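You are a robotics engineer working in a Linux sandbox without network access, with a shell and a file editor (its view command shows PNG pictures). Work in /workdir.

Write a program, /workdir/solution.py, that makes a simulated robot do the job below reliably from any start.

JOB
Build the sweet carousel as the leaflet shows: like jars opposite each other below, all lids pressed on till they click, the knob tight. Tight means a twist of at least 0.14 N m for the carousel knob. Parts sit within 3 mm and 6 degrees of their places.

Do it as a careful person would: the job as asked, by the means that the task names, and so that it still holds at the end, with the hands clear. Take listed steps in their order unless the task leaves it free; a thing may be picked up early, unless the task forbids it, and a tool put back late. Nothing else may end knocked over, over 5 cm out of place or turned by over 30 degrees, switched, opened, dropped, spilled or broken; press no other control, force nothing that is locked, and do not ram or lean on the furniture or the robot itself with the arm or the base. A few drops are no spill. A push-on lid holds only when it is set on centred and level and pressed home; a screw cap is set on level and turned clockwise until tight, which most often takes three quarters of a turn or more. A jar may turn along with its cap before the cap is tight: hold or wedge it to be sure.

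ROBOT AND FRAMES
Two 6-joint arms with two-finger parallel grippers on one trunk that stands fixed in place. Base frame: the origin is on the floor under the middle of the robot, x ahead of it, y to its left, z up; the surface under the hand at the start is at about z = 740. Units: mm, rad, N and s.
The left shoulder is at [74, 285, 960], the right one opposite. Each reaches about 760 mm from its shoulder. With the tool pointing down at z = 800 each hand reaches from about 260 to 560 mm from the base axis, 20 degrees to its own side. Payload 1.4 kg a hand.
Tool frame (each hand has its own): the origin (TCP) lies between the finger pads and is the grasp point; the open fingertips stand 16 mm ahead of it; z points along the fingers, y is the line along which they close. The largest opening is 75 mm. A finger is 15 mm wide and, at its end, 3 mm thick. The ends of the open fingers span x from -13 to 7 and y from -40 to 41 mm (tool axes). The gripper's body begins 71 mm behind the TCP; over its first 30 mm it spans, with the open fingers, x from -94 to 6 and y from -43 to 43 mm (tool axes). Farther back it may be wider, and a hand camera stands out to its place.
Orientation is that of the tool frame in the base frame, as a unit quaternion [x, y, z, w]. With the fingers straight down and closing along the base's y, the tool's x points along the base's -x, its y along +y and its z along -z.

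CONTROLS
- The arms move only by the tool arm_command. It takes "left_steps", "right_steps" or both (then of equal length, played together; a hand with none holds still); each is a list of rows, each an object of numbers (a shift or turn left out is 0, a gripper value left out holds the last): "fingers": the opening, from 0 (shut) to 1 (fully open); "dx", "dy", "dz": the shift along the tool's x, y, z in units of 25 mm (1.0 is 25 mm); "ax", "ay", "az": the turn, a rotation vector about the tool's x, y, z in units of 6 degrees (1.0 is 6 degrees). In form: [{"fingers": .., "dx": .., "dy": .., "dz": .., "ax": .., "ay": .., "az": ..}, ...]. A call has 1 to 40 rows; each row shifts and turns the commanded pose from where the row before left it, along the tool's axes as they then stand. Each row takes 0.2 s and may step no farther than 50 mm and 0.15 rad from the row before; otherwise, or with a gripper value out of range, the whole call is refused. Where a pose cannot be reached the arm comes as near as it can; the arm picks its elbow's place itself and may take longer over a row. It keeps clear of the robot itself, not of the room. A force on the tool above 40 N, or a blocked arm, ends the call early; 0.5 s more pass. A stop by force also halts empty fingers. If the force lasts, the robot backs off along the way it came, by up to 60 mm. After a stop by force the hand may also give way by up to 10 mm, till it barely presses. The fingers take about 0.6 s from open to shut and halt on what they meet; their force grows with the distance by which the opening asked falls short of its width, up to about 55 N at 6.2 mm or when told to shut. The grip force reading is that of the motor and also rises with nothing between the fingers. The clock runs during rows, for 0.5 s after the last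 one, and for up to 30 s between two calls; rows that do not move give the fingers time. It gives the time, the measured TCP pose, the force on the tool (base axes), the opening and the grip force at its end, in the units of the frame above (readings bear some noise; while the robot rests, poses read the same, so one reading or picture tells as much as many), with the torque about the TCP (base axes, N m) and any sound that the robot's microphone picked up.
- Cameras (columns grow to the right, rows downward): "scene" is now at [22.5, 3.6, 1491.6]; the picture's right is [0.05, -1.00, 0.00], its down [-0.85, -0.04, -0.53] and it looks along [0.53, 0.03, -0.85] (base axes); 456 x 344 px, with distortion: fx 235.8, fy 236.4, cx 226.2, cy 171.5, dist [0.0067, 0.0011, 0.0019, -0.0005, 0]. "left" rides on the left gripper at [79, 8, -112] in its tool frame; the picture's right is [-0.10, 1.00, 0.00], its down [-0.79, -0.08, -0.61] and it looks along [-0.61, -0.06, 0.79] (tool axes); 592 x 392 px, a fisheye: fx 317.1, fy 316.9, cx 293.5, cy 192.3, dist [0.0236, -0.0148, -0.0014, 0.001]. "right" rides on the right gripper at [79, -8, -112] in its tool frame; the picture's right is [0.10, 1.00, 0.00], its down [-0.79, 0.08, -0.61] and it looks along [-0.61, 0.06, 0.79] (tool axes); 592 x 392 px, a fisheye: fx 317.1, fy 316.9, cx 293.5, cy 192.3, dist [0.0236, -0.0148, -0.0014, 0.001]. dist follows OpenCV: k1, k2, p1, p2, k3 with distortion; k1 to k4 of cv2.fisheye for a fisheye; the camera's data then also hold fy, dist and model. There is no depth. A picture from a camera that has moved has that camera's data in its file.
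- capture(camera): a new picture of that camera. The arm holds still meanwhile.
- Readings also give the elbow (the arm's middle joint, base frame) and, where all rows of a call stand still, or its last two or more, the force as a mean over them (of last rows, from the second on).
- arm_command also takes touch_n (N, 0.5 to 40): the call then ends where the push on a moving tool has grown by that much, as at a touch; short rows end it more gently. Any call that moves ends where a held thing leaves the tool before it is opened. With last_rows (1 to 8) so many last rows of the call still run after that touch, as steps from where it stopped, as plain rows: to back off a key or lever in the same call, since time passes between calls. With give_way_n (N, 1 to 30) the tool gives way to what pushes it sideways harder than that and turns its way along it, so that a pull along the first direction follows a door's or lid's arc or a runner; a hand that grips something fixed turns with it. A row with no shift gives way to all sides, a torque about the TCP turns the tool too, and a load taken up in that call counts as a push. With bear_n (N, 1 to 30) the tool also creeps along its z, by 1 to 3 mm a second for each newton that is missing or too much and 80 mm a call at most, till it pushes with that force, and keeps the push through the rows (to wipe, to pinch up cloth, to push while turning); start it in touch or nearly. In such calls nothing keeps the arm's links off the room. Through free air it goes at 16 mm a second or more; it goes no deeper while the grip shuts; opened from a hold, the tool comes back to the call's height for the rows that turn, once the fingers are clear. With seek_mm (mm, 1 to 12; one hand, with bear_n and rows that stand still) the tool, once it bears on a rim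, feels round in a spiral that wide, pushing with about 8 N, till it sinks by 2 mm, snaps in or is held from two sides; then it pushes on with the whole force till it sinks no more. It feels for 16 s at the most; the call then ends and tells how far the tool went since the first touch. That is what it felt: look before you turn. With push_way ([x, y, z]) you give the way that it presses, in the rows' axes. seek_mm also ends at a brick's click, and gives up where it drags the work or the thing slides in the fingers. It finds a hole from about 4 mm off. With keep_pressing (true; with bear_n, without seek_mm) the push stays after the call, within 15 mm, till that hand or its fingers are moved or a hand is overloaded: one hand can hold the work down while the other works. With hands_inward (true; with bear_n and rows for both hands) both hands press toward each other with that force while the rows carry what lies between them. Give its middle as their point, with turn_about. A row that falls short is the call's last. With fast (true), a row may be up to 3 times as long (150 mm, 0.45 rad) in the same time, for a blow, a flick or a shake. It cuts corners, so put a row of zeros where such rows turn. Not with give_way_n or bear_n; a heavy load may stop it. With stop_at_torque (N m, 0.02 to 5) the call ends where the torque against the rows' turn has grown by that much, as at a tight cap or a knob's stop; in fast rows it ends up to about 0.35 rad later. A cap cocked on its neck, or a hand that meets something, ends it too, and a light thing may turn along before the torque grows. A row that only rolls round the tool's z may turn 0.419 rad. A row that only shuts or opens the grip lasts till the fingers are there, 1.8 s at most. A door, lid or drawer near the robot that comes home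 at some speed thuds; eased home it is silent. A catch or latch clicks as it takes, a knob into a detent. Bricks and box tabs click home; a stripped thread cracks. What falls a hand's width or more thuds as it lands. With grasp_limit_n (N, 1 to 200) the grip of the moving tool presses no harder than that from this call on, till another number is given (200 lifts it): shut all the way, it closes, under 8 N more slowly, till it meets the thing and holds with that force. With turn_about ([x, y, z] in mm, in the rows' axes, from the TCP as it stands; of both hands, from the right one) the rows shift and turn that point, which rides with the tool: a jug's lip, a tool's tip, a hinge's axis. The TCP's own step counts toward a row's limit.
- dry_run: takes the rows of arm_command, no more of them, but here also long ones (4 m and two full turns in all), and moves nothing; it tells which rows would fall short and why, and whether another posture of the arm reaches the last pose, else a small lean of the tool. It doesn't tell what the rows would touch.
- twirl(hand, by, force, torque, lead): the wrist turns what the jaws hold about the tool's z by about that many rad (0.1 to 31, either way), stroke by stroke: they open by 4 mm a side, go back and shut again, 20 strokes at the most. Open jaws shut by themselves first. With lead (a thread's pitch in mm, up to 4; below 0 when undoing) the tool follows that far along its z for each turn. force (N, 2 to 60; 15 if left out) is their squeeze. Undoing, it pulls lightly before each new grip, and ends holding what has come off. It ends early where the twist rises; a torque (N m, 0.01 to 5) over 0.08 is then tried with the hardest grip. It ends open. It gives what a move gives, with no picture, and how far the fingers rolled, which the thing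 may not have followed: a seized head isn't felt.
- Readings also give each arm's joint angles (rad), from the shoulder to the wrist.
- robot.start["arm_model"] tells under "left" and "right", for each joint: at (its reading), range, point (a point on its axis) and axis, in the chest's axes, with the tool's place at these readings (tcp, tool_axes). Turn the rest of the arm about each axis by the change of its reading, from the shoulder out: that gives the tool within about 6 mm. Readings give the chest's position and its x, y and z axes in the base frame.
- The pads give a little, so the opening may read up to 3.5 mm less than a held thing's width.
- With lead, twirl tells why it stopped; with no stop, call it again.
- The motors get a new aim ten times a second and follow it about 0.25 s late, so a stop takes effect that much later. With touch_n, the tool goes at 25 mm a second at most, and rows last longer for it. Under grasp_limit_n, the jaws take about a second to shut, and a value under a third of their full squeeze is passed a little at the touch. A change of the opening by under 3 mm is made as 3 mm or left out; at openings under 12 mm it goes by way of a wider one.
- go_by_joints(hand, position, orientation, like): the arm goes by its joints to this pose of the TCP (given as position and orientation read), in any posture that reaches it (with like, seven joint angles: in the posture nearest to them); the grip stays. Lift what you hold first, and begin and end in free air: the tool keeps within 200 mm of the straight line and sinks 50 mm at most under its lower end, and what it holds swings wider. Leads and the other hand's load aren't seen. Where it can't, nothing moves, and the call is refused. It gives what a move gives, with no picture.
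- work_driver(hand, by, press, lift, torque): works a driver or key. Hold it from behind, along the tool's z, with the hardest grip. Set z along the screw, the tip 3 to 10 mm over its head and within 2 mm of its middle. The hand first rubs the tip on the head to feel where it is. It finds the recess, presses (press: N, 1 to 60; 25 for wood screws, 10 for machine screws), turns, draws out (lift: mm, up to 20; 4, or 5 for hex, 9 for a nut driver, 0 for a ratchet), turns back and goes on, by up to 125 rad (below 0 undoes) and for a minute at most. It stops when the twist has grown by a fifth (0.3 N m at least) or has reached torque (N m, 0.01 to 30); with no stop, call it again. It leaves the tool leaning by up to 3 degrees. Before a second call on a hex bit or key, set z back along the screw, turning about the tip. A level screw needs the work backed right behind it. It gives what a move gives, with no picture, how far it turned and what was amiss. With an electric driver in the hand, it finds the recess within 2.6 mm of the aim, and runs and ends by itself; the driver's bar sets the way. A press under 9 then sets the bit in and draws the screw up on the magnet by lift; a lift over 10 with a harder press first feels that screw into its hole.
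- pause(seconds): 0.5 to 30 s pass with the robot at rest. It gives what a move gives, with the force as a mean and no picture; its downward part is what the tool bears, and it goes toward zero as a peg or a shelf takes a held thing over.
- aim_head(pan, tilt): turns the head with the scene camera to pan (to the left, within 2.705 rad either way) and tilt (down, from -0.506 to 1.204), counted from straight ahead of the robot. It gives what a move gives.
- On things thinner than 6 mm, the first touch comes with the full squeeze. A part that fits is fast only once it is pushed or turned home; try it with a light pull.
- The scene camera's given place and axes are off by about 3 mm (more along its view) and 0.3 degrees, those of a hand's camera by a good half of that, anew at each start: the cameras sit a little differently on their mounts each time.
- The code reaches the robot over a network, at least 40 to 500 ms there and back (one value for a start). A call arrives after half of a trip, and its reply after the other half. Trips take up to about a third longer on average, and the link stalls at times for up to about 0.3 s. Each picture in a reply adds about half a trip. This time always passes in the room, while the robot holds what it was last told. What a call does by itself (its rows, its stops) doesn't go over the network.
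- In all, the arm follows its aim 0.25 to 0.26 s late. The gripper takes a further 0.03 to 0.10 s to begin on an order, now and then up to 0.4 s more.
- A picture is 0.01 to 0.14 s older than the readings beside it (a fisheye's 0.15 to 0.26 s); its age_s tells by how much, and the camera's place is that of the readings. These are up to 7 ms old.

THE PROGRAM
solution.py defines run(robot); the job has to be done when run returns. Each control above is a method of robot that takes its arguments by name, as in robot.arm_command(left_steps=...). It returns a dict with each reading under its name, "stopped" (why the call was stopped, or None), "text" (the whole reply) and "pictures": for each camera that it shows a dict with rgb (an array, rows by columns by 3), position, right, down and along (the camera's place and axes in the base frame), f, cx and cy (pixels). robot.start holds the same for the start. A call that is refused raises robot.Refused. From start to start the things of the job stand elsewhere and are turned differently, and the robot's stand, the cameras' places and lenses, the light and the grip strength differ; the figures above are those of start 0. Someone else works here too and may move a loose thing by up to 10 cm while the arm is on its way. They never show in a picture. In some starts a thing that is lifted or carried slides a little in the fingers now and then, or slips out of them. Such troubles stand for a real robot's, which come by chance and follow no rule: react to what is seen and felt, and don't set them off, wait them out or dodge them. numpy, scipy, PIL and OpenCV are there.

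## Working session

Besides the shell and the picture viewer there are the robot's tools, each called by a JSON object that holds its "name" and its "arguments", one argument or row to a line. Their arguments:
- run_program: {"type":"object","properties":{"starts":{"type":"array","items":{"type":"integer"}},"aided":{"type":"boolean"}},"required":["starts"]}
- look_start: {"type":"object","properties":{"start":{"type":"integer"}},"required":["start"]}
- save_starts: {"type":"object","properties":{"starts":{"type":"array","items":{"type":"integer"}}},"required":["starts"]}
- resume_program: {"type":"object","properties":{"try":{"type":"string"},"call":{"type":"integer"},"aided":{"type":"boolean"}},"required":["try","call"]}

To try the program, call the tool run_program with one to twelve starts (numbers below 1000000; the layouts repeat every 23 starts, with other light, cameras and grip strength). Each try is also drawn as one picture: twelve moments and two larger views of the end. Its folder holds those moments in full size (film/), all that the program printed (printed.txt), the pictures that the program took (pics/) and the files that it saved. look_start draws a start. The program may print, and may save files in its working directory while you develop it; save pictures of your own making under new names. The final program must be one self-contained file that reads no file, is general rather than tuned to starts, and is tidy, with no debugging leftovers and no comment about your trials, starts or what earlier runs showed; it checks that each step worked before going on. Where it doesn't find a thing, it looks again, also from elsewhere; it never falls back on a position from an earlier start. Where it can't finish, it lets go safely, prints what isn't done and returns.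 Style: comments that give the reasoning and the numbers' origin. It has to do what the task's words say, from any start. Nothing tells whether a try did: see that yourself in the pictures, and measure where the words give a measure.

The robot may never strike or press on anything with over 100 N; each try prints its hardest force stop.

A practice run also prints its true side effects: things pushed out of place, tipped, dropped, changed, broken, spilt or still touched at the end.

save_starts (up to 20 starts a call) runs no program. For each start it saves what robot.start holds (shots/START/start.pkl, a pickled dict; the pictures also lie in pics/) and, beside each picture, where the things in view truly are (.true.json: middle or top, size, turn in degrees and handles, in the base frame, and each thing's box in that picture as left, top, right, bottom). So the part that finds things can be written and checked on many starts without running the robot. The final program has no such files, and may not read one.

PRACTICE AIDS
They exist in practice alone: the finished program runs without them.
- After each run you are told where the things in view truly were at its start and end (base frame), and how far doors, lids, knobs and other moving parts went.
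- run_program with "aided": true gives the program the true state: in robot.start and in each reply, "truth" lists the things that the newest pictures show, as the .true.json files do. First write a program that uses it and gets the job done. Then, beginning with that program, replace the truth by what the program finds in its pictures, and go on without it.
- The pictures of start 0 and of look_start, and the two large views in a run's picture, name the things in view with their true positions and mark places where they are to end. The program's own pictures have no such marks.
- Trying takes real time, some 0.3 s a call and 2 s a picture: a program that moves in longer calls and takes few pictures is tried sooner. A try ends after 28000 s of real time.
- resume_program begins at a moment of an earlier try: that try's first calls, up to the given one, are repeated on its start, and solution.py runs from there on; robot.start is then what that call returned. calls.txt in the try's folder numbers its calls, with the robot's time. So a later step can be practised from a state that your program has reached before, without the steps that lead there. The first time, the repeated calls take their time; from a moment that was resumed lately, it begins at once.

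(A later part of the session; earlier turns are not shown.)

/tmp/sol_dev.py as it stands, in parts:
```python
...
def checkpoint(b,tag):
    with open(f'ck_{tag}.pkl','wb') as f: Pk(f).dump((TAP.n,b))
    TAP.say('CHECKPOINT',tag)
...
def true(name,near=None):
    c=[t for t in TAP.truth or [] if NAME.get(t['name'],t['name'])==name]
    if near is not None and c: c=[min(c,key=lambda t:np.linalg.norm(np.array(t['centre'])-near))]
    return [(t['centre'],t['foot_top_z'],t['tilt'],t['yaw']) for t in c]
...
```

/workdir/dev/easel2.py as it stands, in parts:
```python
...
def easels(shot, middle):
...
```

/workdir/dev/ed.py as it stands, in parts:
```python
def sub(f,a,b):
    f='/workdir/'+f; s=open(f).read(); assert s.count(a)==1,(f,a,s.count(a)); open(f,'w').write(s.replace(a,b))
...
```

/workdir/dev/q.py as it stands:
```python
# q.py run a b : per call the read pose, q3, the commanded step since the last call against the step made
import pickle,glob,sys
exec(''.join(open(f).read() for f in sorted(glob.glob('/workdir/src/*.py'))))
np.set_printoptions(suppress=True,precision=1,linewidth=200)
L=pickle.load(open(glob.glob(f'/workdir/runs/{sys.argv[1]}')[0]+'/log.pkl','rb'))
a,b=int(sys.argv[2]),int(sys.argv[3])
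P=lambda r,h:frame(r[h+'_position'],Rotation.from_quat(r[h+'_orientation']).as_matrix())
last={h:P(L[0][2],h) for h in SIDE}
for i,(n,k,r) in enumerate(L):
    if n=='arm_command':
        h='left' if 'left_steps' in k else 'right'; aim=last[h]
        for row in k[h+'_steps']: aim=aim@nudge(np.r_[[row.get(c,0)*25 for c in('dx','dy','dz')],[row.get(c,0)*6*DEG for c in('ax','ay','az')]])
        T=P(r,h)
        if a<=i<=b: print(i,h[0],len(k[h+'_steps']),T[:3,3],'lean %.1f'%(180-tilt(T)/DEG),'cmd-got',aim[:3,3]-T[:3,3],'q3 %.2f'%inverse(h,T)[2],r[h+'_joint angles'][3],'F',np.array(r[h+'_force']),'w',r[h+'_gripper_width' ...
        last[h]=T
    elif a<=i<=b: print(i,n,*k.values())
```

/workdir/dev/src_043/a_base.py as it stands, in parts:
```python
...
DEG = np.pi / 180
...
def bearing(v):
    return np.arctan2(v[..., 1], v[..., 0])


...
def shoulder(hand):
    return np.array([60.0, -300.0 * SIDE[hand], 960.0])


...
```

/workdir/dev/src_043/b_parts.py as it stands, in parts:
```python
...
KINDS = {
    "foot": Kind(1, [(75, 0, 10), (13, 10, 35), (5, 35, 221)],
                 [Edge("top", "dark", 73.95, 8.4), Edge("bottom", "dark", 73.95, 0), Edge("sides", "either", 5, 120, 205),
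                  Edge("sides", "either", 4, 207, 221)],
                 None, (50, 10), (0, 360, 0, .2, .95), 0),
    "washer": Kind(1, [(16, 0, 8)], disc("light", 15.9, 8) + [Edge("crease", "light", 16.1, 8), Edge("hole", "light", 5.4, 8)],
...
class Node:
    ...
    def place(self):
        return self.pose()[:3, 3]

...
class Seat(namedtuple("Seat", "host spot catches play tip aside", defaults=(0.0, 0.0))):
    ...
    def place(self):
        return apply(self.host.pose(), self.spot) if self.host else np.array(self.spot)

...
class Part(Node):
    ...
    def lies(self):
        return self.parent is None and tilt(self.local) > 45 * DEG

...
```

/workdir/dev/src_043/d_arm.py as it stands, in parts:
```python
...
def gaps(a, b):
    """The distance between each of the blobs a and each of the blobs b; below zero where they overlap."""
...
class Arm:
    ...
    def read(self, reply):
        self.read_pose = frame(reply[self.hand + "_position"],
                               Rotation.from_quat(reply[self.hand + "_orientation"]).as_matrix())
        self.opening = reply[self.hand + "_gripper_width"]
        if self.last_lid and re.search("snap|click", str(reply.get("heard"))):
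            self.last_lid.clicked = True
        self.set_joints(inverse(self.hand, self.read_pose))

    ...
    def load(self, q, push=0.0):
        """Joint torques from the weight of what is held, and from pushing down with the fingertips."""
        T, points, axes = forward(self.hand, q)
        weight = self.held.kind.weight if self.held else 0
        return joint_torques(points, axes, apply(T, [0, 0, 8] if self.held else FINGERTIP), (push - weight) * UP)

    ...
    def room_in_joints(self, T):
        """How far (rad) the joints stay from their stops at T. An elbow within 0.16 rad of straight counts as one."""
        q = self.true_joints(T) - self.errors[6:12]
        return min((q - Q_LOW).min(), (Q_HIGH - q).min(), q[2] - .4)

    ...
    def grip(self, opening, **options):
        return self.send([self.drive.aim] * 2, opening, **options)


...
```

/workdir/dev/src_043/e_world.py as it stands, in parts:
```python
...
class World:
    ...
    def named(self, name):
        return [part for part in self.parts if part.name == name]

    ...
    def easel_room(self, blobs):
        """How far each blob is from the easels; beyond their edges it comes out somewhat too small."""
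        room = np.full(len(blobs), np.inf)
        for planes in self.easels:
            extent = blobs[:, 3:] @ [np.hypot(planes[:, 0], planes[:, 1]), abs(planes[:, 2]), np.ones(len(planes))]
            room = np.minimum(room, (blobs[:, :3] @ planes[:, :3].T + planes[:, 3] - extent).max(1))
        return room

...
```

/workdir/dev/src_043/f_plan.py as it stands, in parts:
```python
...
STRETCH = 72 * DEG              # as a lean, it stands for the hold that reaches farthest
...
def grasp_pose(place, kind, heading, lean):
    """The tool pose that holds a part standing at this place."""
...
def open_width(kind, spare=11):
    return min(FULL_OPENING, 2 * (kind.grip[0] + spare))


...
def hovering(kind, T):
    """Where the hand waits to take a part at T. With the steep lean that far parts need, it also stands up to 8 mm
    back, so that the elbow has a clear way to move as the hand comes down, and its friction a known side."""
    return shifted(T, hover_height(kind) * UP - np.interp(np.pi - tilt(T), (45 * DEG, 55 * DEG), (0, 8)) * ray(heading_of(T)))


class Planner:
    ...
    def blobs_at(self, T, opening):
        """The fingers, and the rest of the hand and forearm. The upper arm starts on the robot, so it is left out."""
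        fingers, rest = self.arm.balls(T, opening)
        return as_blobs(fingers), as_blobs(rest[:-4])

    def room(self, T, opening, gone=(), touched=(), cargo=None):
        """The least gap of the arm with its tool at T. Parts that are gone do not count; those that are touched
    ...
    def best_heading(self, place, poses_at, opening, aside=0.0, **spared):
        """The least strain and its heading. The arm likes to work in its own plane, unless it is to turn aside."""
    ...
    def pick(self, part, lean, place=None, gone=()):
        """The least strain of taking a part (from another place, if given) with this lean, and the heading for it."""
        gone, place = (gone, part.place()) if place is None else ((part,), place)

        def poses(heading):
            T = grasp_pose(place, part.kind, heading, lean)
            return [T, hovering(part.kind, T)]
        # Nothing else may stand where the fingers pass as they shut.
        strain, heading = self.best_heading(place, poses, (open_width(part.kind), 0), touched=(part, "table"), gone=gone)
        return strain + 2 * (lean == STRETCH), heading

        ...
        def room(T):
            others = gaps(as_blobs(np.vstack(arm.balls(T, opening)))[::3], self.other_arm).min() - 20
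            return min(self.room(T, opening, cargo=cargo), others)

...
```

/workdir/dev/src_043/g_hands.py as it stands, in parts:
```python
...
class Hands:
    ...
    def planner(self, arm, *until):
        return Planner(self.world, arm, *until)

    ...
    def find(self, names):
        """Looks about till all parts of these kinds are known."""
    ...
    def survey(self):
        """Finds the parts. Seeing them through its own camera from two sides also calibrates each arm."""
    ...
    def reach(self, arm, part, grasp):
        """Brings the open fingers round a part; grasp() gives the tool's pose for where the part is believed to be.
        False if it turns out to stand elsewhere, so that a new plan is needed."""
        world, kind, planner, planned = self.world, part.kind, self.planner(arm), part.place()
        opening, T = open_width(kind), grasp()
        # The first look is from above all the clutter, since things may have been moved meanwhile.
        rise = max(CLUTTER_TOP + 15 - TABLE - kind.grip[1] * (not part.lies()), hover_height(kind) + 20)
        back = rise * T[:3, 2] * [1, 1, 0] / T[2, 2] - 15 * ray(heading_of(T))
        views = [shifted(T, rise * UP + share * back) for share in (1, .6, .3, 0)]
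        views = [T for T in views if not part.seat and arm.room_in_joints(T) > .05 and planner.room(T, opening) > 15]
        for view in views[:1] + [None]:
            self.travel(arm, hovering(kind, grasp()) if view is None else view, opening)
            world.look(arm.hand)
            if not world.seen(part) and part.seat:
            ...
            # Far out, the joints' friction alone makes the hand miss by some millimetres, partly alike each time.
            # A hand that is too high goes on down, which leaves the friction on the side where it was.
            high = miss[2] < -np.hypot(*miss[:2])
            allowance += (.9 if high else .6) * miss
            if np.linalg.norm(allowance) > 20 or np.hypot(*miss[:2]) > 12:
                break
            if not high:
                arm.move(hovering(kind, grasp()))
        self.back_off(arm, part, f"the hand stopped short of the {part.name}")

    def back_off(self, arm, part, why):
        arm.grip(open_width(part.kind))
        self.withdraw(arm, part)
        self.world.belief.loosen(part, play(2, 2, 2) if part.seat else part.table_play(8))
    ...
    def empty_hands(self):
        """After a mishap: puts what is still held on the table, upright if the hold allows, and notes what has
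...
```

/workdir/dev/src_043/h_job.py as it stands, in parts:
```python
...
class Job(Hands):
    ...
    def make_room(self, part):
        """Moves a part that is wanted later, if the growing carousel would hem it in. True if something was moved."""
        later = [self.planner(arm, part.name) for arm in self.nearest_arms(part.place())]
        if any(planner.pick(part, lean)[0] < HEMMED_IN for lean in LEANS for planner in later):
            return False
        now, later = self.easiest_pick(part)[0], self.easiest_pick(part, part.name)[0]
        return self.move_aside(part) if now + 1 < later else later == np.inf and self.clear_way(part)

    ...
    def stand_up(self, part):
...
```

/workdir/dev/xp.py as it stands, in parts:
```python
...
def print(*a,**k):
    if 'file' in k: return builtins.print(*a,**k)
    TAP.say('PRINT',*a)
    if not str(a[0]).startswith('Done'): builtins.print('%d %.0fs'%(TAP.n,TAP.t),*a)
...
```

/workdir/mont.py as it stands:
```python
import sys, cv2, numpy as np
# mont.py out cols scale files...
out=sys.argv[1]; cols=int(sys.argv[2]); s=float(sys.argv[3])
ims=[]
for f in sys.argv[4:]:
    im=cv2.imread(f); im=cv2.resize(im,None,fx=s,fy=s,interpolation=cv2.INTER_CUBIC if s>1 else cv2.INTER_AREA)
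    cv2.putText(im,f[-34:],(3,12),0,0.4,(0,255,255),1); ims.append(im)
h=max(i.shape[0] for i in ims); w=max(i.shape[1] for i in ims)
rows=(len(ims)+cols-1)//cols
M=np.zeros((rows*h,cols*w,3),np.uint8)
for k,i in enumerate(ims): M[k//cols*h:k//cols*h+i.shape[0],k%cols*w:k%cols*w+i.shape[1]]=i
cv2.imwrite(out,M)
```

```bash
cd /workdir && cat > dev/ck.py <<'E'
import pickle,glob,sys
exec(''.join(open(f).read() for f in sorted(glob.glob('/workdir/src/*.py'))))
np.set_printoptions(suppress=True,precision=1,linewidth=200)
class Upk(pickle.Unpickler):
    def persistent_load(s,i): return None if i=='tap' else KINDS[i[5:]] if i.startswith('kind:') else globals()[i]
def ck(run,k): return Upk(open(f'/workdir/runs/{run}/ck_{k}.pkl','rb')).load()[1]
def why(pl,T,op,spared):
    out=[]
    for nm,B in zip(('fing','rest'),pl.blobs_at(T,op)):
        keep=[i for i,o in enumerate(pl.owners) if nm=='rest' or not any(o is s for s in spared)]
        G=gaps(B,pl.blobs[keep]); i,j=np.unravel_index(G.argmin(),G.shape); o=pl.owners[keep[j]]
        out.append('%s[%d] %s %.0f easel %.0f'%(nm,i,getattr(o,'name',o),G.min(),pl.easel_room(B).min()))
    return ' | '.join(out)
E
cat > /tmp/a.py <<'E'
exec(open('/workdir/dev/ck.py').read())
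for run in ('043_start14','043_start37'):
    J=ck(run,0); p=J.world.named('knob')[0]; print(run,p.place())
    for a in J.arms:
        pl=J.planner(a); own=bearing(p.place()-shoulder(a.hand))
        for l in (56*DEG,64*DEG,STRETCH):
            for off in (-14,-7,0,7,14):
                T=grasp_pose(p.place(),p.kind,own+off*DEG,l)
                if min(a.room_in_joints(T),a.room_in_joints(hovering(p.kind,T)))>-.1: print(a.hand,round(l/DEG),off,'J %.2f %.2f'%(a.room_in_joints(T),a.room_in_joints(hovering(p.kind,T))),why(pl,T,(open_width(p.kind),0),(p,'table')))
E
python /tmp/a.py
```

```text
043_start14 [728.3 -12.5 740. ]
left 72 0 J -0.01 0.24 fing[23] sleeve 54 easel 10 | rest[0] sleeve 3 easel 36
right 64 -14 J 0.06 0.27 fing[50] lemon jar 50 easel 3 | rest[0] foot -0 easel 51
right 64 -7 J 0.18 0.34 fing[50] lemon jar 51 easel 2 | rest[0] table 4 easel 55
right 64 0 J 0.21 0.37 fing[50] lemon jar 53 easel -1 | rest[0] lemon jar 3 easel 53
right 64 7 J 0.18 0.34 fing[50] lemon jar 57 easel -1 | rest[0] lemon jar -15 easel 45
right 64 14 J 0.06 0.27 fing[104] lemon jar 60 easel -2 | rest[0] lemon jar -34 easel 38
right 72 -14 J 0.24 0.38 fing[50] lemon jar 45 easel 4 | rest[0] foot -4 easel 55
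right 72 -7 J 0.32 0.45 fing[50] lemon jar 44 easel 1 | rest[0] table 4 easel 61
right 72 0 J 0.34 0.47 fing[50] lemon jar 46 easel 1 | rest[0] table 4 easel 58
right 72 7 J 0.32 0.45 fing[50] lemon jar 49 easel 0 | rest[0] lemon jar -13 easel 51
right 72 14 J 0.24 0.38 fing[104] lemon jar 53 easel -3 | rest[0] lemon jar -30 easel 42
043_start37 [729.3 -10.9 740. ]
right 64 -7 J 0.08 0.29 fing[50] lemon jar 51 easel -1 | rest[0] table 4 easel 41
right 64 0 J 0.12 0.31 fing[50] lemon jar 53 easel -5 | rest[0] lemon jar 2 easel 34
right 64 7 J 0.06 0.28 fing[50] lemon jar 57 easel -7 | rest[0] lemon jar -16 easel 27
right 72 -14 J 0.17 0.34 fing[50] lemon jar 45 easel 0 | rest[0] foot -4 easel 52
right 72 -7 J 0.26 0.41 fing[50] lemon jar 45 easel -2 | rest[0] table 4 easel 47
right 72 0 J 0.28 0.43 fing[50] lemon jar 46 easel -4 | rest[0] table 4 easel 40
right 72 7 J 0.25 0.40 fing[50] lemon jar 50 easel -4 | rest[0] lemon jar -14 easel 33
right 72 14 J 0.15 0.32 fing[104] lemon jar 53 easel -8 | rest[0] lemon jar -31 easel 25
```

```bash
cd /workdir && grep -n "kk0\[" -A14 runs/039_start14/trace.txt | grep -v LAYOUT | sed 's/  */ /g' | cut -c1-150 | head -40; echo; grep -n "kk0\[" -A10 runs/039_start37/trace.txt | grep -v LAYOUT | sed 's/  */ /g'| cut -c1-150 | head -50
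```

```text
20:[31 91s] hand_on kk0[727 -13 740] right 60 right 38
21:[31 91s] bring right kk0[727 -13 740] 60 seat[ 473 -383 740]
22:[31 91s] reach right kk0[727 -13 740] 60 16
23-[34 108s] look right ff0:0.0/3 n 4
24-[36 115s] look right n 1
25-[39 121s] PRINT Trying again, as the hand stopped short of the knob.
26:[39 121s] hand_on kk0[727 -13 740] right 60 right 38
27:[39 121s] bring right kk0[727 -13 740] 60 seat[ 473 -383 740]
28:[39 121s] reach right kk0[727 -13 740] 60 16
29-[41 127s] look right ff0:0.0/4 n 4
30-[44 136s] look right n 1
31-[49 145s] PRINT Trying again, as the hand stopped short of the knob.
32:[49 145s] hand_on kk0[728 -13 740] right 60 right 38
33:[49 145s] bring right kk0[728 -13 740] 60 seat[ 473 -383 740]
34:[49 145s] reach right kk0[728 -13 740] 60 16
35-[51 150s] lose ff0[496 -13 740]
36-[51 150s] look right ff0:0.0/4! n 3
37-[55 162s] look right n 1
38-[58 168s] PRINT Trying again, as the hand stopped short of the knob.
39-[59 168s] look scene lj1:0.0/0 n 11
40-[61 179s] look right ss0:0.7/9*22 n 10
41:[61 179s] hand_on kk0[730 -12 740] right 72 right 38
42:[61 179s] bring right kk0[730 -12 740] 72 seat[ 473 -383 740]
43:[61 179s] reach right kk0[730 -12 740] 72 23
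44-[63 185s] look right ss0:0.8/9*21 n 7
45-[66 192s] look right kk0:0.6/1 n 1
46-[73 205s] PRINT Trying again, as the hand stopped short of the knob.
47-[73 205s] bring right ww0[ 439 -306 740] 50 seat[496 -13 775]
48-[73 205s] reach right ww0[ 439 -306 740] 50 13
49-[75 216s] look right ss0:0.6/0 n 16
50-[77 219s] look right ss0:0.6/0 n 11
51-[82 230s] look right ww0:0.8/0 n 3
52-[82 230s] inspect [ 0.5 -2.3 222.3] sd 0.74 tilt 0.5 err[2.8 1.6 0.3] t1 err[3.4 1.9 0.5] t0
53-[84 232s] look right ww0:0.9/0 n 5
54-[85 232s] look scene n 12
55-[85 232s] inspect [ -0.2 -1.5 195.2] sd 0.67 tilt 0.4 err[3.1 1.4 1.2] t1 err[3.4 1.9 0.5] t0
56-[88 237s] in [ 0.5 1.4 178. ]
57-[90 242s] wiggle [ 0. -0.6 -6.1]
--
285:[380 836s] bring right kk0[729 -14 740] 72 seat[497 -14 957]

13:[22 78s] hand_on kk0[729 -11 740] right 72 right 38
14:[22 78s] bring right kk0[729 -11 740] 72 seat[ 449 -386 740]
15:[22 78s] reach right kk0[729 -11 740] 72 23
16-[24 85s] look right n 7
17-[26 91s] look right n 2
18-[36 110s] PRINT Trying again, as the hand stopped short of the knob.
19:[36 110s] hand_on kk0[729 -12 740] right 72 right 38
20:[36 110s] bring right kk0[729 -12 740] 72 seat[ 449 -386 740]
21:[36 110s] reach right kk0[729 -12 740] 72 23
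22-[38 116s] look right ff0:0.5/1 n 7
23-[41 124s] look right n 2
24-[46 139s] look right kk0:0.7/0 n 10
25-[46 139s] inspect [ 0.3 2.2 28.5] sd 0.00 tilt 1.0 
26-[46 139s] lower [ 0.3 2.2 28.5] hd 0 q3 2.70
27-[47 141s] PRINT Once more, as the knob can't be set down as it is held.
28-[47 141s] lower [ 0.4 2.2 28.5] hd 0 q3 2.70
29-[48 142s] PRINT Once more, as the knob can't be set down as it is held.
30-[48 142s] lower [ 0.4 2.1 28.5] hd 0 q3 2.70
31-[49 143s] PRINT Trying again, as the knob can't be set down as it is held.
```

```bash
cd /workdir && python dev/q.py 039_start14 32 73 | grep -v capture | cut -c1-140; sed -n 285,300p runs/039_start14/trace.txt | sed 's/  */ /g'| cut -c1-150; python mont.py v/a.png 2 0.9 runs/039_start14/o036.jpg runs/039_start14/o066.jpg runs/039_start37/o026.jpg runs/039_start37/o041.jpg
```

```text
32 l 29 [ 158.7  514.7 1008.3] lean 1.6 cmd-got [-5.8 -1.7 -0.5] q3 1.66 1.658 F [0.9 1.  0. ] w 74.9 
33 r 35 [575.4 -56.8 855. ] lean 59.7 cmd-got [ 0.1  2.7 -1.9] q3 1.78 1.778 F [-2.5 -1.5  0.1] w 49.0 
35 r 31 [718.7 -19.1 808.2] lean 60.1 cmd-got [-0.4 -2.8 -2.7] q3 0.52 0.522 F [-5.3 -1.7  0.1] w 49.0 
37 r 5 [723.4 -15.7 793.2] lean 61.1 cmd-got [-2.2 -2.9 -8.4] q3 0.43 0.433 F [-1.4  0.3  2.6] w 49.0 
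38 r 2 [723.4 -15.6 793.1] lean 61.1 cmd-got [ 0.  -0.1  0.1] q3 0.42 0.433 F [-1.4  0.3  0.9] w 49.0 
39 r 12 [678.  -25.8 829.1] lean 60.1 cmd-got [ 2.7  6.3 27.2] q3 1.07 1.077 F [ 4.3  0.9 -1. ] w 49.0 
40 r 14 [576.4 -56.2 855.5] lean 59.7 cmd-got [-0.1 -1.7 -2.3] q3 1.77 1.775 F [ 1.7  1.1 -1.1] w 49.0 
42 r 31 [720.7 -19.7 816. ] lean 60.4 cmd-got [ -2.9  -2.  -18.2] q3 0.50 0.506 F [0.9 1.1 0.3] w 49.0 
43 r 5 [718.  -19.2 805. ] lean 59.7 cmd-got [-0.3  2.6  0.3] q3 0.52 0.517 F [0.5 0.6 1.4] w 49.0 
45 r 5 [718.7 -13.4 784.6] lean 60.0 cmd-got [ 0.5 -0.6 -2.5] q3 0.44 0.443 F [-4.1 -2.4  1.2] w 49.0 
46 r 4 [713.3 -17.4 788.6] lean 58.3 cmd-got [ 5.5  0.9 25.8] q3 0.50 0.51 F [ 3.9  1.3 -1.4] w 49.0 
47 r 4 [723.6 -17.7 793.8] lean 60.9 cmd-got [ -3.6  -5.  -23. ] q3 0.42 0.433 F [-2.4 -1.8  0.8] w 49.0 
48 r 2 [723.6 -17.7 793.9] lean 60.9 cmd-got [ 0.   0.  -0.1] q3 0.42 0.433 F [-2.6 -0.1  2.1] w 49.0 
49 r 12 [681.1 -28.4 840.9] lean 61.4 cmd-got [-0.5  8.  20.6] q3 1.09 1.082 F [ 4.1  1.7 -0.9] w 49.0 
50 r 13 [578.9 -56.2 856.9] lean 59.8 cmd-got [ 0.2 -1.9 -2.3] q3 1.76 1.761 F [ 3.   1.7 -1.2] w 49.0 
52 r 35 [724.1 -17.2 817.3] lean 60.5 cmd-got [ -0.9  -4.1 -17.8] q3 0.29 0.293 F [-2.4 -0.4  1.3] w 49.0 
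53 r 5 [718.3 -19.5 789.2] lean 58.3 cmd-got [ 4.2  1.5 16.6] q3 0.33 0.365 F [ 2.1  1.4 -1.6] w 49.0 
54 r 5 [720.7 -19.7 803.6] lean 59.1 cmd-got [2.6 2.2 9.1] q3 0.36 0.367 F [ 2.1  1.2 -1.3] w 49.0 
56 r 5 [724.7 -14.  798.4] lean 61.1 cmd-got [ -7.9  -2.4 -29.1] q3 0.32 0.312 F [-3.7 -1.3  1.7] w 49.0 
57 r 2 [725.  -14.3 797.2] lean 61.1 cmd-got [-0.3  0.3  1.2] q3 0.31 0.309 F [-2.  -1.8  1.4] w 49.0 
58 r 13 [683.4 -24.6 844.9] lean 61.1 cmd-got [ 0.7  0.8 19.7] q3 1.04 1.038 F [ 5.   1.8 -0.2] w 49.0 
60 r 40 [400.4 -67.8 950.6] lean 13.4 cmd-got [ 1.2  1.5 -7.4] q3 1.30 1.297 F [-3.1 -1.5 -0.8] w 74.9 
62 r 15 [ 489.9 -116.2  856.3] lean 60.7 cmd-got [-2.3 -5.9 -2.5] q3 2.31 2.307 F [0.3 0.1 1.5] w 49.0 
64 r 22 [721.5 -21.8 812.5] lean 61.9 cmd-got [ 1.9  2.2 -0.9] q3 0.63 0.623 F [-9.  -3.2  1.8] w 49.0 
65 r 5 [719.8 -20.4 808.2] lean 61.5 cmd-got [-5.  -0.2 -9.9] q3 0.63 0.634 F [0.3 1.7 1.3] w 49.0 
67 r 6 [716.8 -12.8 780.8] lean 61.3 cmd-got [ 3.3 -0.3  5.9] q3 0.60 0.602 F [-5.6 -1.6  1.4] w 49.0 
68 r 4 [713.1 -19.4 783.8] lean 59.3 cmd-got [ 5.2 -1.1 26.9] q3 0.62 0.625 F [ 3.4  1.6 -2. ] w 49.0 
69 r 4 [716.9 -20.4 783.4] lean 61.2 cmd-got [ -1.3  -5.2 -19.3] q3 0.66 0.66 F [ 3.3  2.6 -0.2] w 49.0 
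70 r 4 [718.3 -23.7 806. ] lean 60.7 cmd-got [ 2.6  7.3 21.5] q3 0.64 0.641 F [-0.7  0.  -1.8] w 49.0 
71 r 6 [723.8 -22.5 796.2] lean 62.8 cmd-got [ -8.9  -3.9 -35.2] q3 0.64 0.639 F [-3.8 -1.2  3. ] w 49.0 
72 r 2 [723.8 -22.4 796.2] lean 62.8 cmd-got [ 0.  -0.1  0. ] q3 0.64 0.637 F [-3.5 -0.9  2.5] w 49.0 
73 r 12 [668.1 -47.7 819.3] lean 62.8 cmd-got [ 4.6  3.8 27. ] q3 1.31 1.307 F [ 2.7  1.9 -1.6] w 49.0 
[380 836s] bring right kk0[729 -14 740] 72 seat[497 -14 957]
[380 836s] reach right kk0[729 -14 740] 72 37
[383 851s] look right n 10
[385 861s] look right n 1
[390 870s] PRINT Trying again, as the hand stopped short of the knob.
[390 870s] bring right kk0[729 -14 740] 72 seat[497 -13 957]
[390 870s] reach right kk0[729 -14 740] 72 37
[392 875s] look right n 9
[395 886s] look right n 1
[405 906s] TEXT stopped in row 7 (right hand): the held thing left the tool; the commanded pose is now the measured one
[405 906s] lower [194.1 -44.2 -59.8] hd 4 q3 1.08
[406 907s] PRINT Trying again, as the right arm was stopped: stopped in row 7 (right hand): the held thing left the tool; the commanded pose is now th
[407 908s] lose kk0[691 -58 897]
[408 908s] look scene n 11
[410 912s] look right n 10
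[412 914s] look right n 10
```

View /workdir/v/a.png

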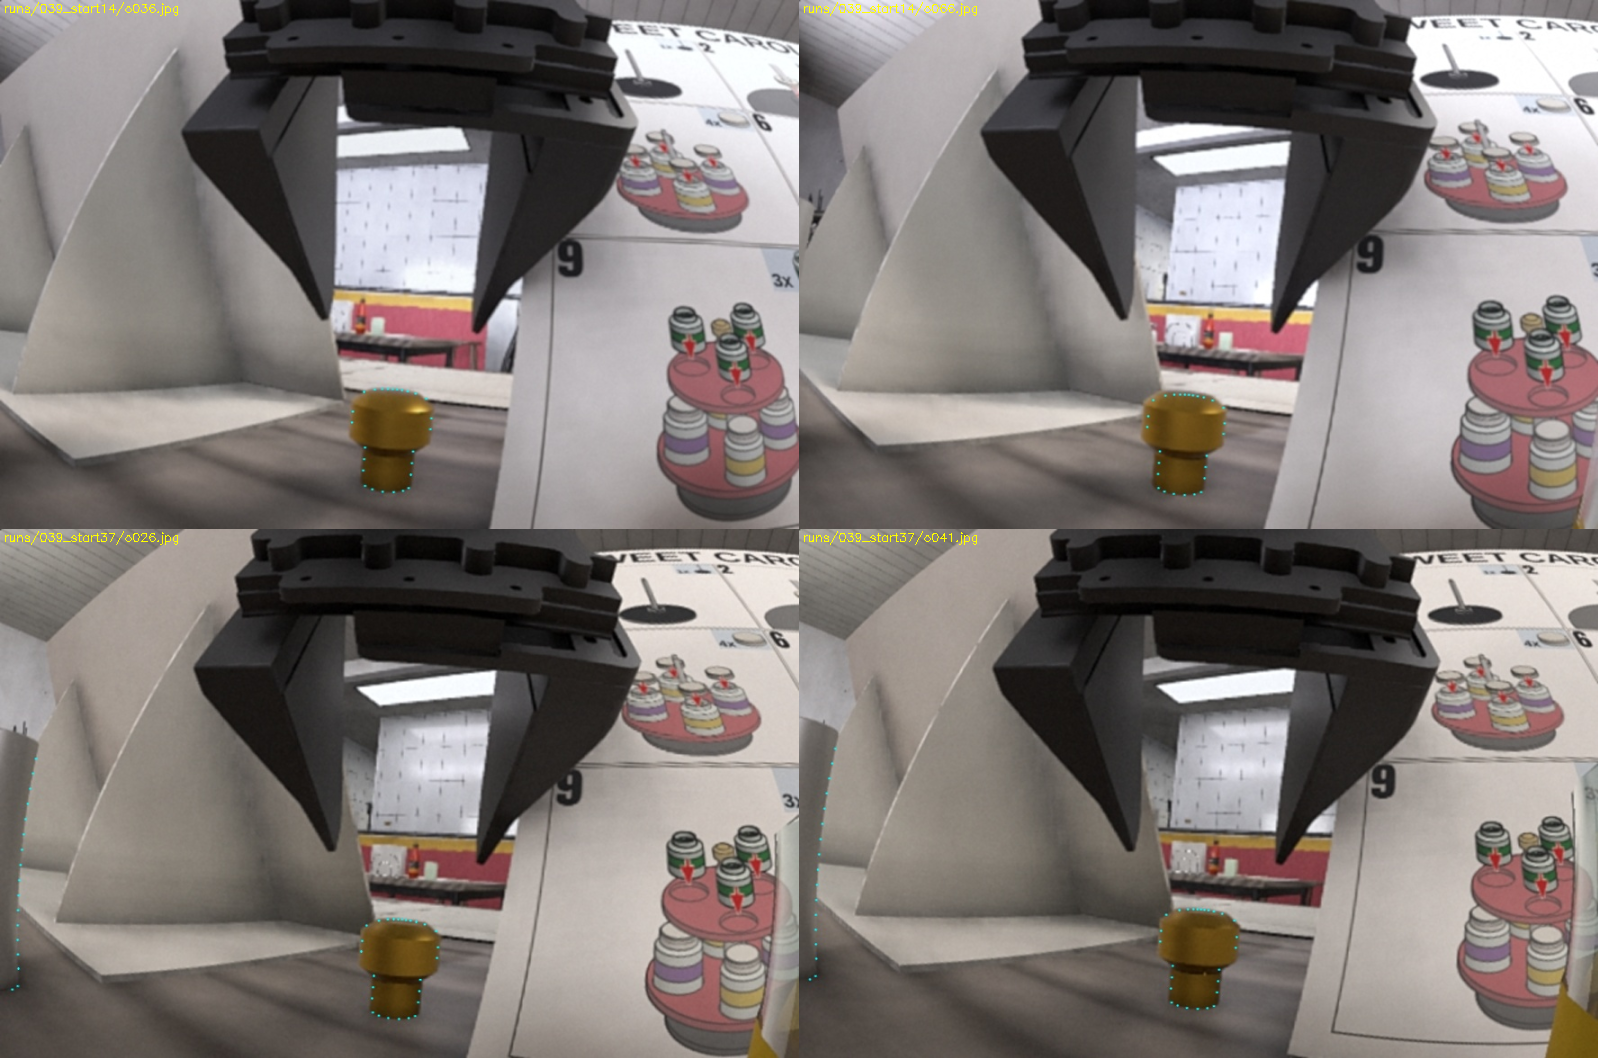

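```bash
cd /workdir && PYTHONPATH=dev python - <<'E'
from ed import *
sub('src/f_plan.py','''self.best_heading(place, poses, (open_width(part.kind), 0), touched''','''self.best_heading(place, poses, (open_width(part.kind, 7), 0), touched''')
sub('src/g_hands.py','''        opening, T = open_width(kind), grasp()
''','''        T = grasp()
        # In a narrow place the fingers open less, sharing the room between their inner and outer sides.
        opening = open_width(kind, max((11, 9, 7, 5), key=lambda spare: min(
            spare, planner.room(T, open_width(kind, spare), touched=(part, "table")) + 2)))
''')
sub('src/g_hands.py','''        self.back_off(arm, part, f"the hand stopped short of the {part.name}")

    def back_off(self, arm, part, why):
        arm.grip(open_width(part.kind))
''','''        self.back_off(arm, part, f"the hand stopped short of the {part.name}")

    def back_off(self, arm, part, why):
        arm.grip(open_width(part.kind, 7))
''')
sub('src/e_world.py','''        """How far each blob is from the easels; beyond their edges it comes out somewhat too small."""''','''        """How far each blob is from the easels. It errs by 3 mm toward room, or their vague place would bar narrow gaps."""''')
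sub('src/e_world.py','''planes[:, 3] - extent).max(1))''','''planes[:, 3] - extent).max(1) + 3)''')
E
cat > dev/t18.py <<'E'
def main(robot):
    job=TAP.job=Job(robot); job.survey(); checkpoint(job,'0'); w=job.world; p=w.named('knob')[0]
    for i in range(5):
        try:
            job.empty_hands(); job.find(KINDS)
            if p.lies(): job.stand_up(p)
            elif not job.make_room(p): break
        except (Trouble,robot.Refused) as t: print(t)
    print('rounds',i,true('knob'))
E
./build.sh t18
```

```text
2511 solution.py
```

{"name": "run_program", "arguments": {
  "starts": [14,37,60,83,106,129],
  "aided": true
}}

```text
start 14: the program ran to its end; ended at 133 s after 49 calls; force stops 0; side effects: none; picture: runs/044_start14/film.png
truly, at the start (base frame, mm): carousel foot middle [493.0, -15.0, 850.0], turned -91.0 degrees; nylon washer middle [436.0, -307.0, 744.0], turned -108.0 degrees; large carousel tier middle [515.0, 402.0, 755.0], turned 6.0 degrees; lemon drop jar middle [616.0, -121.0, 774.0], turned -87.0 degrees; grape drop jar middle [615.0, -223.0, 774.0], turned -108.0 degrees; lemon drop jar middle [606.0, -429.0, 774.0], turned 2.0 degrees; grape drop jar middle [550.0, -339.0, 774.0], turned -102.0 degrees; small carousel tier middle [404.0, 170.0, 770.0], turned -94.0 degrees; mint drop jar middle [495.0, -175.0, 768.0], turned -98.0 degrees; mint drop jar middle [510.0, -256.0, 768.0], turned 34.0 degrees; mint drop jar middle [376.0, -472.0, 768.0], turned 32.0 degrees; spindle sleeve middle [614.0, 67.0, 777.0], turned 34.0 degrees; large jar lid middle [354.0, -4.0, 747.0], turned -40.0 degrees; large jar lid middle [381.0, -191.0, 747.0], turned -109.0 degrees; large jar lid middle [502.0,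 -463.0, 747.0], turned 47.0 degrees; large jar lid middle [300.0, -178.0, 747.0], turned 44.0 degrees
truly, at the end (base frame, mm): carousel foot middle [493.0, -15.0, 850.0], turned -91.0 degrees; nylon washer middle [436.0, -307.0, 744.0], turned -108.0 degrees; large carousel tier middle [515.0, 402.0, 755.0], turned 6.0 degrees; lemon drop jar middle [616.0, -121.0, 774.0], turned -87.0 degrees; grape drop jar middle [615.0, -223.0, 774.0], turned -108.0 degrees; lemon drop jar middle [606.0, -429.0, 774.0], turned 2.0 degrees; grape drop jar middle [550.0, -339.0, 774.0], turned -102.0 degrees; small carousel tier middle [404.0, 170.0, 770.0], turned -94.0 degrees; mint drop jar middle [495.0, -175.0, 768.0], turned -98.0 degrees; mint drop jar middle [510.0, -256.0, 768.0], turned 34.0 degrees; mint drop jar middle [376.0, -472.0, 768.0], turned 32.0 degrees; spindle sleeve middle [614.0, 67.0, 777.0], turned 34.0 degrees; large jar lid middle [354.0, -4.0, 747.0], turned -40.0 degrees; large jar lid middle [381.0, -191.0, 747.0], turned -109.0 degrees; large jar lid middle [502.0, -463.0, 747.0], turned 47.0 degrees; large jar lid middle [300.0, -178.0, 747.0], turned 44.0 degrees
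49 133s rounds 1 []

start 37: the program ran to its end; ended at 113 s after 35 calls; force stops 0; side effects: none; picture: runs/044_start37/film.png
truly, at the start (base frame, mm): carousel foot middle [493.0, -15.0, 850.0], turned -91.0 degrees; nylon washer middle [436.0, -307.0, 744.0], turned -108.0 degrees; large carousel tier middle [515.0, 402.0, 755.0], turned 6.0 degrees; lemon drop jar middle [616.0, -121.0, 774.0], turned -87.0 degrees; grape drop jar middle [615.0, -223.0, 774.0], turned -108.0 degrees; lemon drop jar middle [606.0, -429.0, 774.0], turned 2.0 degrees; grape drop jar middle [550.0, -339.0, 774.0], turned -102.0 degrees; small carousel tier middle [404.0, 170.0, 770.0], turned -94.0 degrees; mint drop jar middle [495.0, -175.0, 768.0], turned -98.0 degrees; mint drop jar middle [510.0, -256.0, 768.0], turned 34.0 degrees; mint drop jar middle [376.0, -472.0, 768.0], turned 32.0 degrees; spindle sleeve middle [614.0, 67.0, 777.0], turned 34.0 degrees; large jar lid middle [354.0, -4.0, 747.0], turned -40.0 degrees; large jar lid middle [381.0, -191.0, 747.0], turned -109.0 degrees; large jar lid middle [502.0, -463.0, 747.0], turned 47.0 degrees; large jar lid middle [300.0, -178.0, 747.0], turned 44.0 degrees
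truly, at the end (base frame, mm): carousel foot middle [493.0, -15.0, 850.0], turned -91.0 degrees; nylon washer middle [436.0, -307.0, 744.0], turned -108.0 degrees; large carousel tier middle [515.0, 402.0, 755.0], turned 6.0 degrees; lemon drop jar middle [616.0, -121.0, 774.0], turned -87.0 degrees; grape drop jar middle [615.0, -223.0, 774.0], turned -108.0 degrees; lemon drop jar middle [606.0, -429.0, 774.0], turned 2.0 degrees; grape drop jar middle [550.0, -339.0, 774.0], turned -102.0 degrees; small carousel tier middle [404.0, 170.0, 770.0], turned -94.0 degrees; mint drop jar middle [495.0, -175.0, 768.0], turned -98.0 degrees; mint drop jar middle [510.0, -256.0, 768.0], turned 34.0 degrees; mint drop jar middle [376.0, -472.0, 768.0], turned 32.0 degrees; spindle sleeve middle [614.0, 67.0, 777.0], turned 34.0 degrees; large jar lid middle [354.0, -4.0, 747.0], turned -40.0 degrees; large jar lid middle [381.0, -191.0, 747.0], turned -109.0 degrees; large jar lid middle [502.0, -463.0, 747.0], turned 47.0 degrees; large jar lid middle [300.0, -178.0, 747.0], turned 44.0 degrees
35 113s rounds 1 []

start 60: the program ran to its end; ended at 119 s after 38 calls; force stops 0; side effects: none; picture: runs/044_start60/film.png
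truly, at the start (base frame, mm): carousel foot middle [493.0, -15.0, 850.0], turned -91.0 degrees; nylon washer middle [436.0, -307.0, 744.0], turned -108.0 degrees; large carousel tier middle [515.0, 402.0, 755.0], turned 6.0 degrees; lemon drop jar middle [616.0, -121.0, 774.0], turned -87.0 degrees; grape drop jar middle [615.0, -223.0, 774.0], turned -108.0 degrees; lemon drop jar middle [606.0, -429.0, 774.0], turned 2.0 degrees; grape drop jar middle [550.0, -339.0, 774.0], turned -102.0 degrees; small carousel tier middle [404.0, 170.0, 770.0], turned -94.0 degrees; mint drop jar middle [495.0, -175.0, 768.0], turned -98.0 degrees; mint drop jar middle [510.0, -256.0, 768.0], turned 34.0 degrees; mint drop jar middle [376.0, -472.0, 768.0], turned 32.0 degrees; spindle sleeve middle [614.0, 67.0, 777.0], turned 34.0 degrees; large jar lid middle [354.0, -4.0, 747.0], turned -40.0 degrees; large jar lid middle [381.0, -191.0, 747.0], turned -109.0 degrees; large jar lid middle [502.0, -463.0, 747.0], turned 47.0 degrees; large jar lid middle [300.0, -178.0, 747.0], turned 44.0 degrees
truly, at the end (base frame, mm): carousel foot middle [493.0, -15.0, 850.0], turned -91.0 degrees; nylon washer middle [436.0, -307.0, 744.0], turned -108.0 degrees; large carousel tier middle [515.0, 402.0, 755.0], turned 6.0 degrees; lemon drop jar middle [616.0, -121.0, 774.0], turned -87.0 degrees; grape drop jar middle [615.0, -223.0, 774.0], turned -108.0 degrees; lemon drop jar middle [606.0, -429.0, 774.0], turned 2.0 degrees; grape drop jar middle [550.0, -339.0, 774.0], turned -102.0 degrees; small carousel tier middle [404.0, 170.0, 770.0], turned -94.0 degrees; mint drop jar middle [495.0, -175.0, 768.0], turned -98.0 degrees; mint drop jar middle [510.0, -256.0, 768.0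], turned 34.0 degrees; mint drop jar middle [376.0, -472.0, 768.0], turned 32.0 degrees; spindle sleeve middle [614.0, 67.0, 777.0], turned 34.0 degrees; large jar lid middle [354.0, -4.0, 747.0], turned -40.0 degrees; large jar lid middle [381.0, -191.0, 747.0], turned -109.0 degrees; large jar lid middle [502.0, -463.0, 747.0], turned 47.0 degrees; large jar lid middle [300.0, -178.0, 747.0], turned 44.0 degrees
38 119s rounds 1 []

start 83: the program ran to its end; ended at 71 s after 23 calls; force stops 0; side effects: none; picture: runs/044_start83/film.png
truly, at the start (base frame, mm): carousel foot middle [493.0, -15.0, 850.0], turned -91.0 degrees; nylon washer middle [436.0, -307.0, 744.0], turned -108.0 degrees; large carousel tier middle [515.0, 402.0, 755.0], turned 6.0 degrees; lemon drop jar middle [616.0, -121.0, 774.0], turned -87.0 degrees; grape drop jar middle [615.0, -223.0, 774.0], turned -108.0 degrees; lemon drop jar middle [606.0, -429.0, 774.0], turned 2.0 degrees; grape drop jar middle [550.0, -339.0, 774.0], turned -102.0 degrees; small carousel tier middle [404.0, 170.0, 770.0], turned -94.0 degrees; mint drop jar middle [495.0, -175.0, 768.0], turned -98.0 degrees; mint drop jar middle [510.0, -256.0, 768.0], turned 34.0 degrees; mint drop jar middle [376.0, -472.0, 768.0], turned 32.0 degrees; spindle sleeve middle [614.0, 67.0, 777.0], turned 34.0 degrees; large jar lid middle [354.0, -4.0, 747.0], turned -40.0 degrees; large jar lid middle [381.0, -191.0, 747.0], turned -109.0 degrees; large jar lid middle [502.0, -463.0, 747.0], turned 47.0 degrees; large jar lid middle [300.0, -178.0, 747.0], turned 44.0 degrees
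truly, at the end (base frame, mm): carousel foot middle [493.0, -15.0, 850.0], turned -91.0 degrees; nylon washer middle [436.0, -307.0, 744.0], turned -108.0 degrees; large carousel tier middle [515.0, 402.0, 755.0], turned 6.0 degrees; lemon drop jar middle [616.0, -121.0, 774.0], turned -87.0 degrees; grape drop jar middle [615.0, -223.0, 774.0], turned -108.0 degrees; lemon drop jar middle [606.0, -429.0, 774.0], turned 2.0 degrees; grape drop jar middle [550.0, -339.0, 774.0], turned -102.0 degrees; small carousel tier middle [404.0, 170.0, 770.0], turned -94.0 degrees; mint drop jar middle [495.0, -175.0, 768.0], turned -98.0 degrees; mint drop jar middle [510.0, -256.0, 768.0], turned 34.0 degrees; mint drop jar middle [376.0, -472.0, 768.0], turned 32.0 degrees; spindle sleeve middle [614.0, 67.0, 777.0], turned 34.0 degrees; large jar lid middle [354.0, -4.0, 747.0], turned -40.0 degrees; large jar lid middle [381.0, -191.0, 747.0], turned -109.0 degrees; large jar lid middle [502.0, -463.0, 747.0], turned 47.0 degrees; large jar lid middle [300.0, -178.0, 747.0], turned 44.0 degrees
23 71s rounds 0 []

start 106: the program ran to its end; ended at 82 s after 32 calls; force stops 0; side effects: none; picture: runs/044_start106/film.png
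truly, at the start (base frame, mm): carousel foot middle [493.0, -15.0, 850.0], turned -91.0 degrees; nylon washer middle [436.0, -307.0, 744.0], turned -108.0 degrees; large carousel tier middle [515.0, 402.0, 755.0], turned 6.0 degrees; lemon drop jar middle [616.0, -121.0, 774.0], turned -87.0 degrees; grape drop jar middle [615.0, -223.0, 774.0], turned -108.0 degrees; lemon drop jar middle [606.0, -429.0, 774.0], turned 2.0 degrees; grape drop jar middle [550.0, -339.0, 774.0], turned -102.0 degrees; small carousel tier middle [404.0, 170.0, 770.0], turned -94.0 degrees; mint drop jar middle [495.0, -175.0, 768.0], turned -98.0 degrees; mint drop jar middle [510.0, -256.0, 768.0], turned 34.0 degrees; mint drop jar middle [376.0, -472.0, 768.0], turned 32.0 degrees; spindle sleeve middle [614.0, 67.0, 777.0], turned 34.0 degrees; large jar lid middle [354.0, -4.0, 747.0], turned -40.0 degrees; large jar lid middle [381.0, -191.0, 747.0], turned -109.0 degrees; large jar lid middle [502.0, -463.0, 747.0], turned 47.0 degrees; large jar lid middle [300.0, -178.0, 747.0], turned 44.0 degrees
truly, at the end (base frame, mm): carousel foot middle [493.0, -15.0, 850.0], turned -91.0 degrees; nylon washer middle [436.0, -307.0, 744.0], turned -108.0 degrees; large carousel tier middle [515.0, 402.0, 755.0], turned 6.0 degrees; lemon drop jar middle [616.0, -121.0, 774.0], turned -87.0 degrees; grape drop jar middle [615.0, -223.0, 774.0], turned -108.0 degrees; lemon drop jar middle [606.0, -429.0, 774.0], turned 2.0 degrees; grape drop jar middle [550.0, -339.0, 774.0], turned -102.0 degrees; small carousel tier middle [404.0, 170.0, 770.0], turned -94.0 degrees; mint drop jar middle [495.0, -175.0, 768.0], turned -98.0 degrees; mint drop jar middle [510.0, -256.0, 768.0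], turned 34.0 degrees; mint drop jar middle [376.0, -472.0, 768.0], turned 32.0 degrees; spindle sleeve middle [614.0, 67.0, 777.0], turned 34.0 degrees; large jar lid middle [354.0, -4.0, 747.0], turned -40.0 degrees; large jar lid middle [381.0, -191.0, 747.0], turned -109.0 degrees; large jar lid middle [502.0, -463.0, 747.0], turned 47.0 degrees; large jar lid middle [300.0, -178.0, 747.0], turned 44.0 degrees
32 82s rounds 1 []

start 129: the program ran to its end; ended at 233 s after 49 calls; force stops 0; side effects: none; picture: runs/044_start129/film.png
truly, at the start (base frame, mm): carousel foot middle [493.0, -15.0, 850.0], turned -91.0 degrees; nylon washer middle [436.0, -307.0, 744.0], turned -108.0 degrees; large carousel tier middle [515.0, 402.0, 755.0], turned 6.0 degrees; lemon drop jar middle [616.0, -121.0, 774.0], turned -87.0 degrees; grape drop jar middle [615.0, -223.0, 774.0], turned -108.0 degrees; lemon drop jar middle [606.0, -429.0, 774.0], turned 2.0 degrees; grape drop jar middle [550.0, -339.0, 774.0], turned -102.0 degrees; small carousel tier middle [404.0, 170.0, 770.0], turned -94.0 degrees; mint drop jar middle [495.0, -175.0, 768.0], turned -98.0 degrees; mint drop jar middle [510.0, -256.0, 768.0], turned 34.0 degrees; mint drop jar middle [376.0, -472.0, 768.0], turned 32.0 degrees; spindle sleeve middle [614.0, 67.0, 777.0], turned 34.0 degrees; large jar lid middle [354.0, -4.0, 747.0], turned -40.0 degrees; large jar lid middle [381.0, -191.0, 747.0], turned -109.0 degrees; large jar lid middle [502.0, -463.0, 747.0], turned 47.0 degrees; large jar lid middle [300.0, -178.0, 747.0], turned 44.0 degrees
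truly, at the end (base frame, mm): carousel foot middle [493.0, -15.0, 850.0], turned -91.0 degrees; nylon washer middle [436.0, -307.0, 744.0], turned -108.0 degrees; large carousel tier middle [515.0, 402.0, 755.0], turned 6.0 degrees; lemon drop jar middle [616.0, -121.0, 774.0], turned -87.0 degrees; grape drop jar middle [615.0, -223.0, 774.0], turned -108.0 degrees; lemon drop jar middle [606.0, -429.0, 774.0], turned 2.0 degrees; grape drop jar middle [550.0, -339.0, 774.0], turned -102.0 degrees; small carousel tier middle [404.0, 170.0, 770.0], turned -94.0 degrees; mint drop jar middle [495.0, -175.0, 768.0], turned -98.0 degrees; mint drop jar middle [510.0, -256.0, 768.0], turned 34.0 degrees; mint drop jar middle [376.0, -472.0, 768.0], turned 32.0 degrees; spindle sleeve middle [614.0, 67.0, 777.0], turned 34.0 degrees; large jar lid middle [354.0, -4.0, 747.0], turned -40.0 degrees; large jar lid middle [381.0, -191.0, 747.0], turned -109.0 degrees; large jar lid middle [502.0, -463.0, 747.0], turned 47.0 degrees; large jar lid middle [300.0, -178.0, 747.0], turned 44.0 degrees
44 187s Starting although it the right arm has no free way.
45 187s the right arm has no free way
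46 187s the right arm has no free way
47 187s the right arm has no free way
48 187s the right arm has no free way
49 187s the right arm has no free way
49 187s rounds 4 []
```

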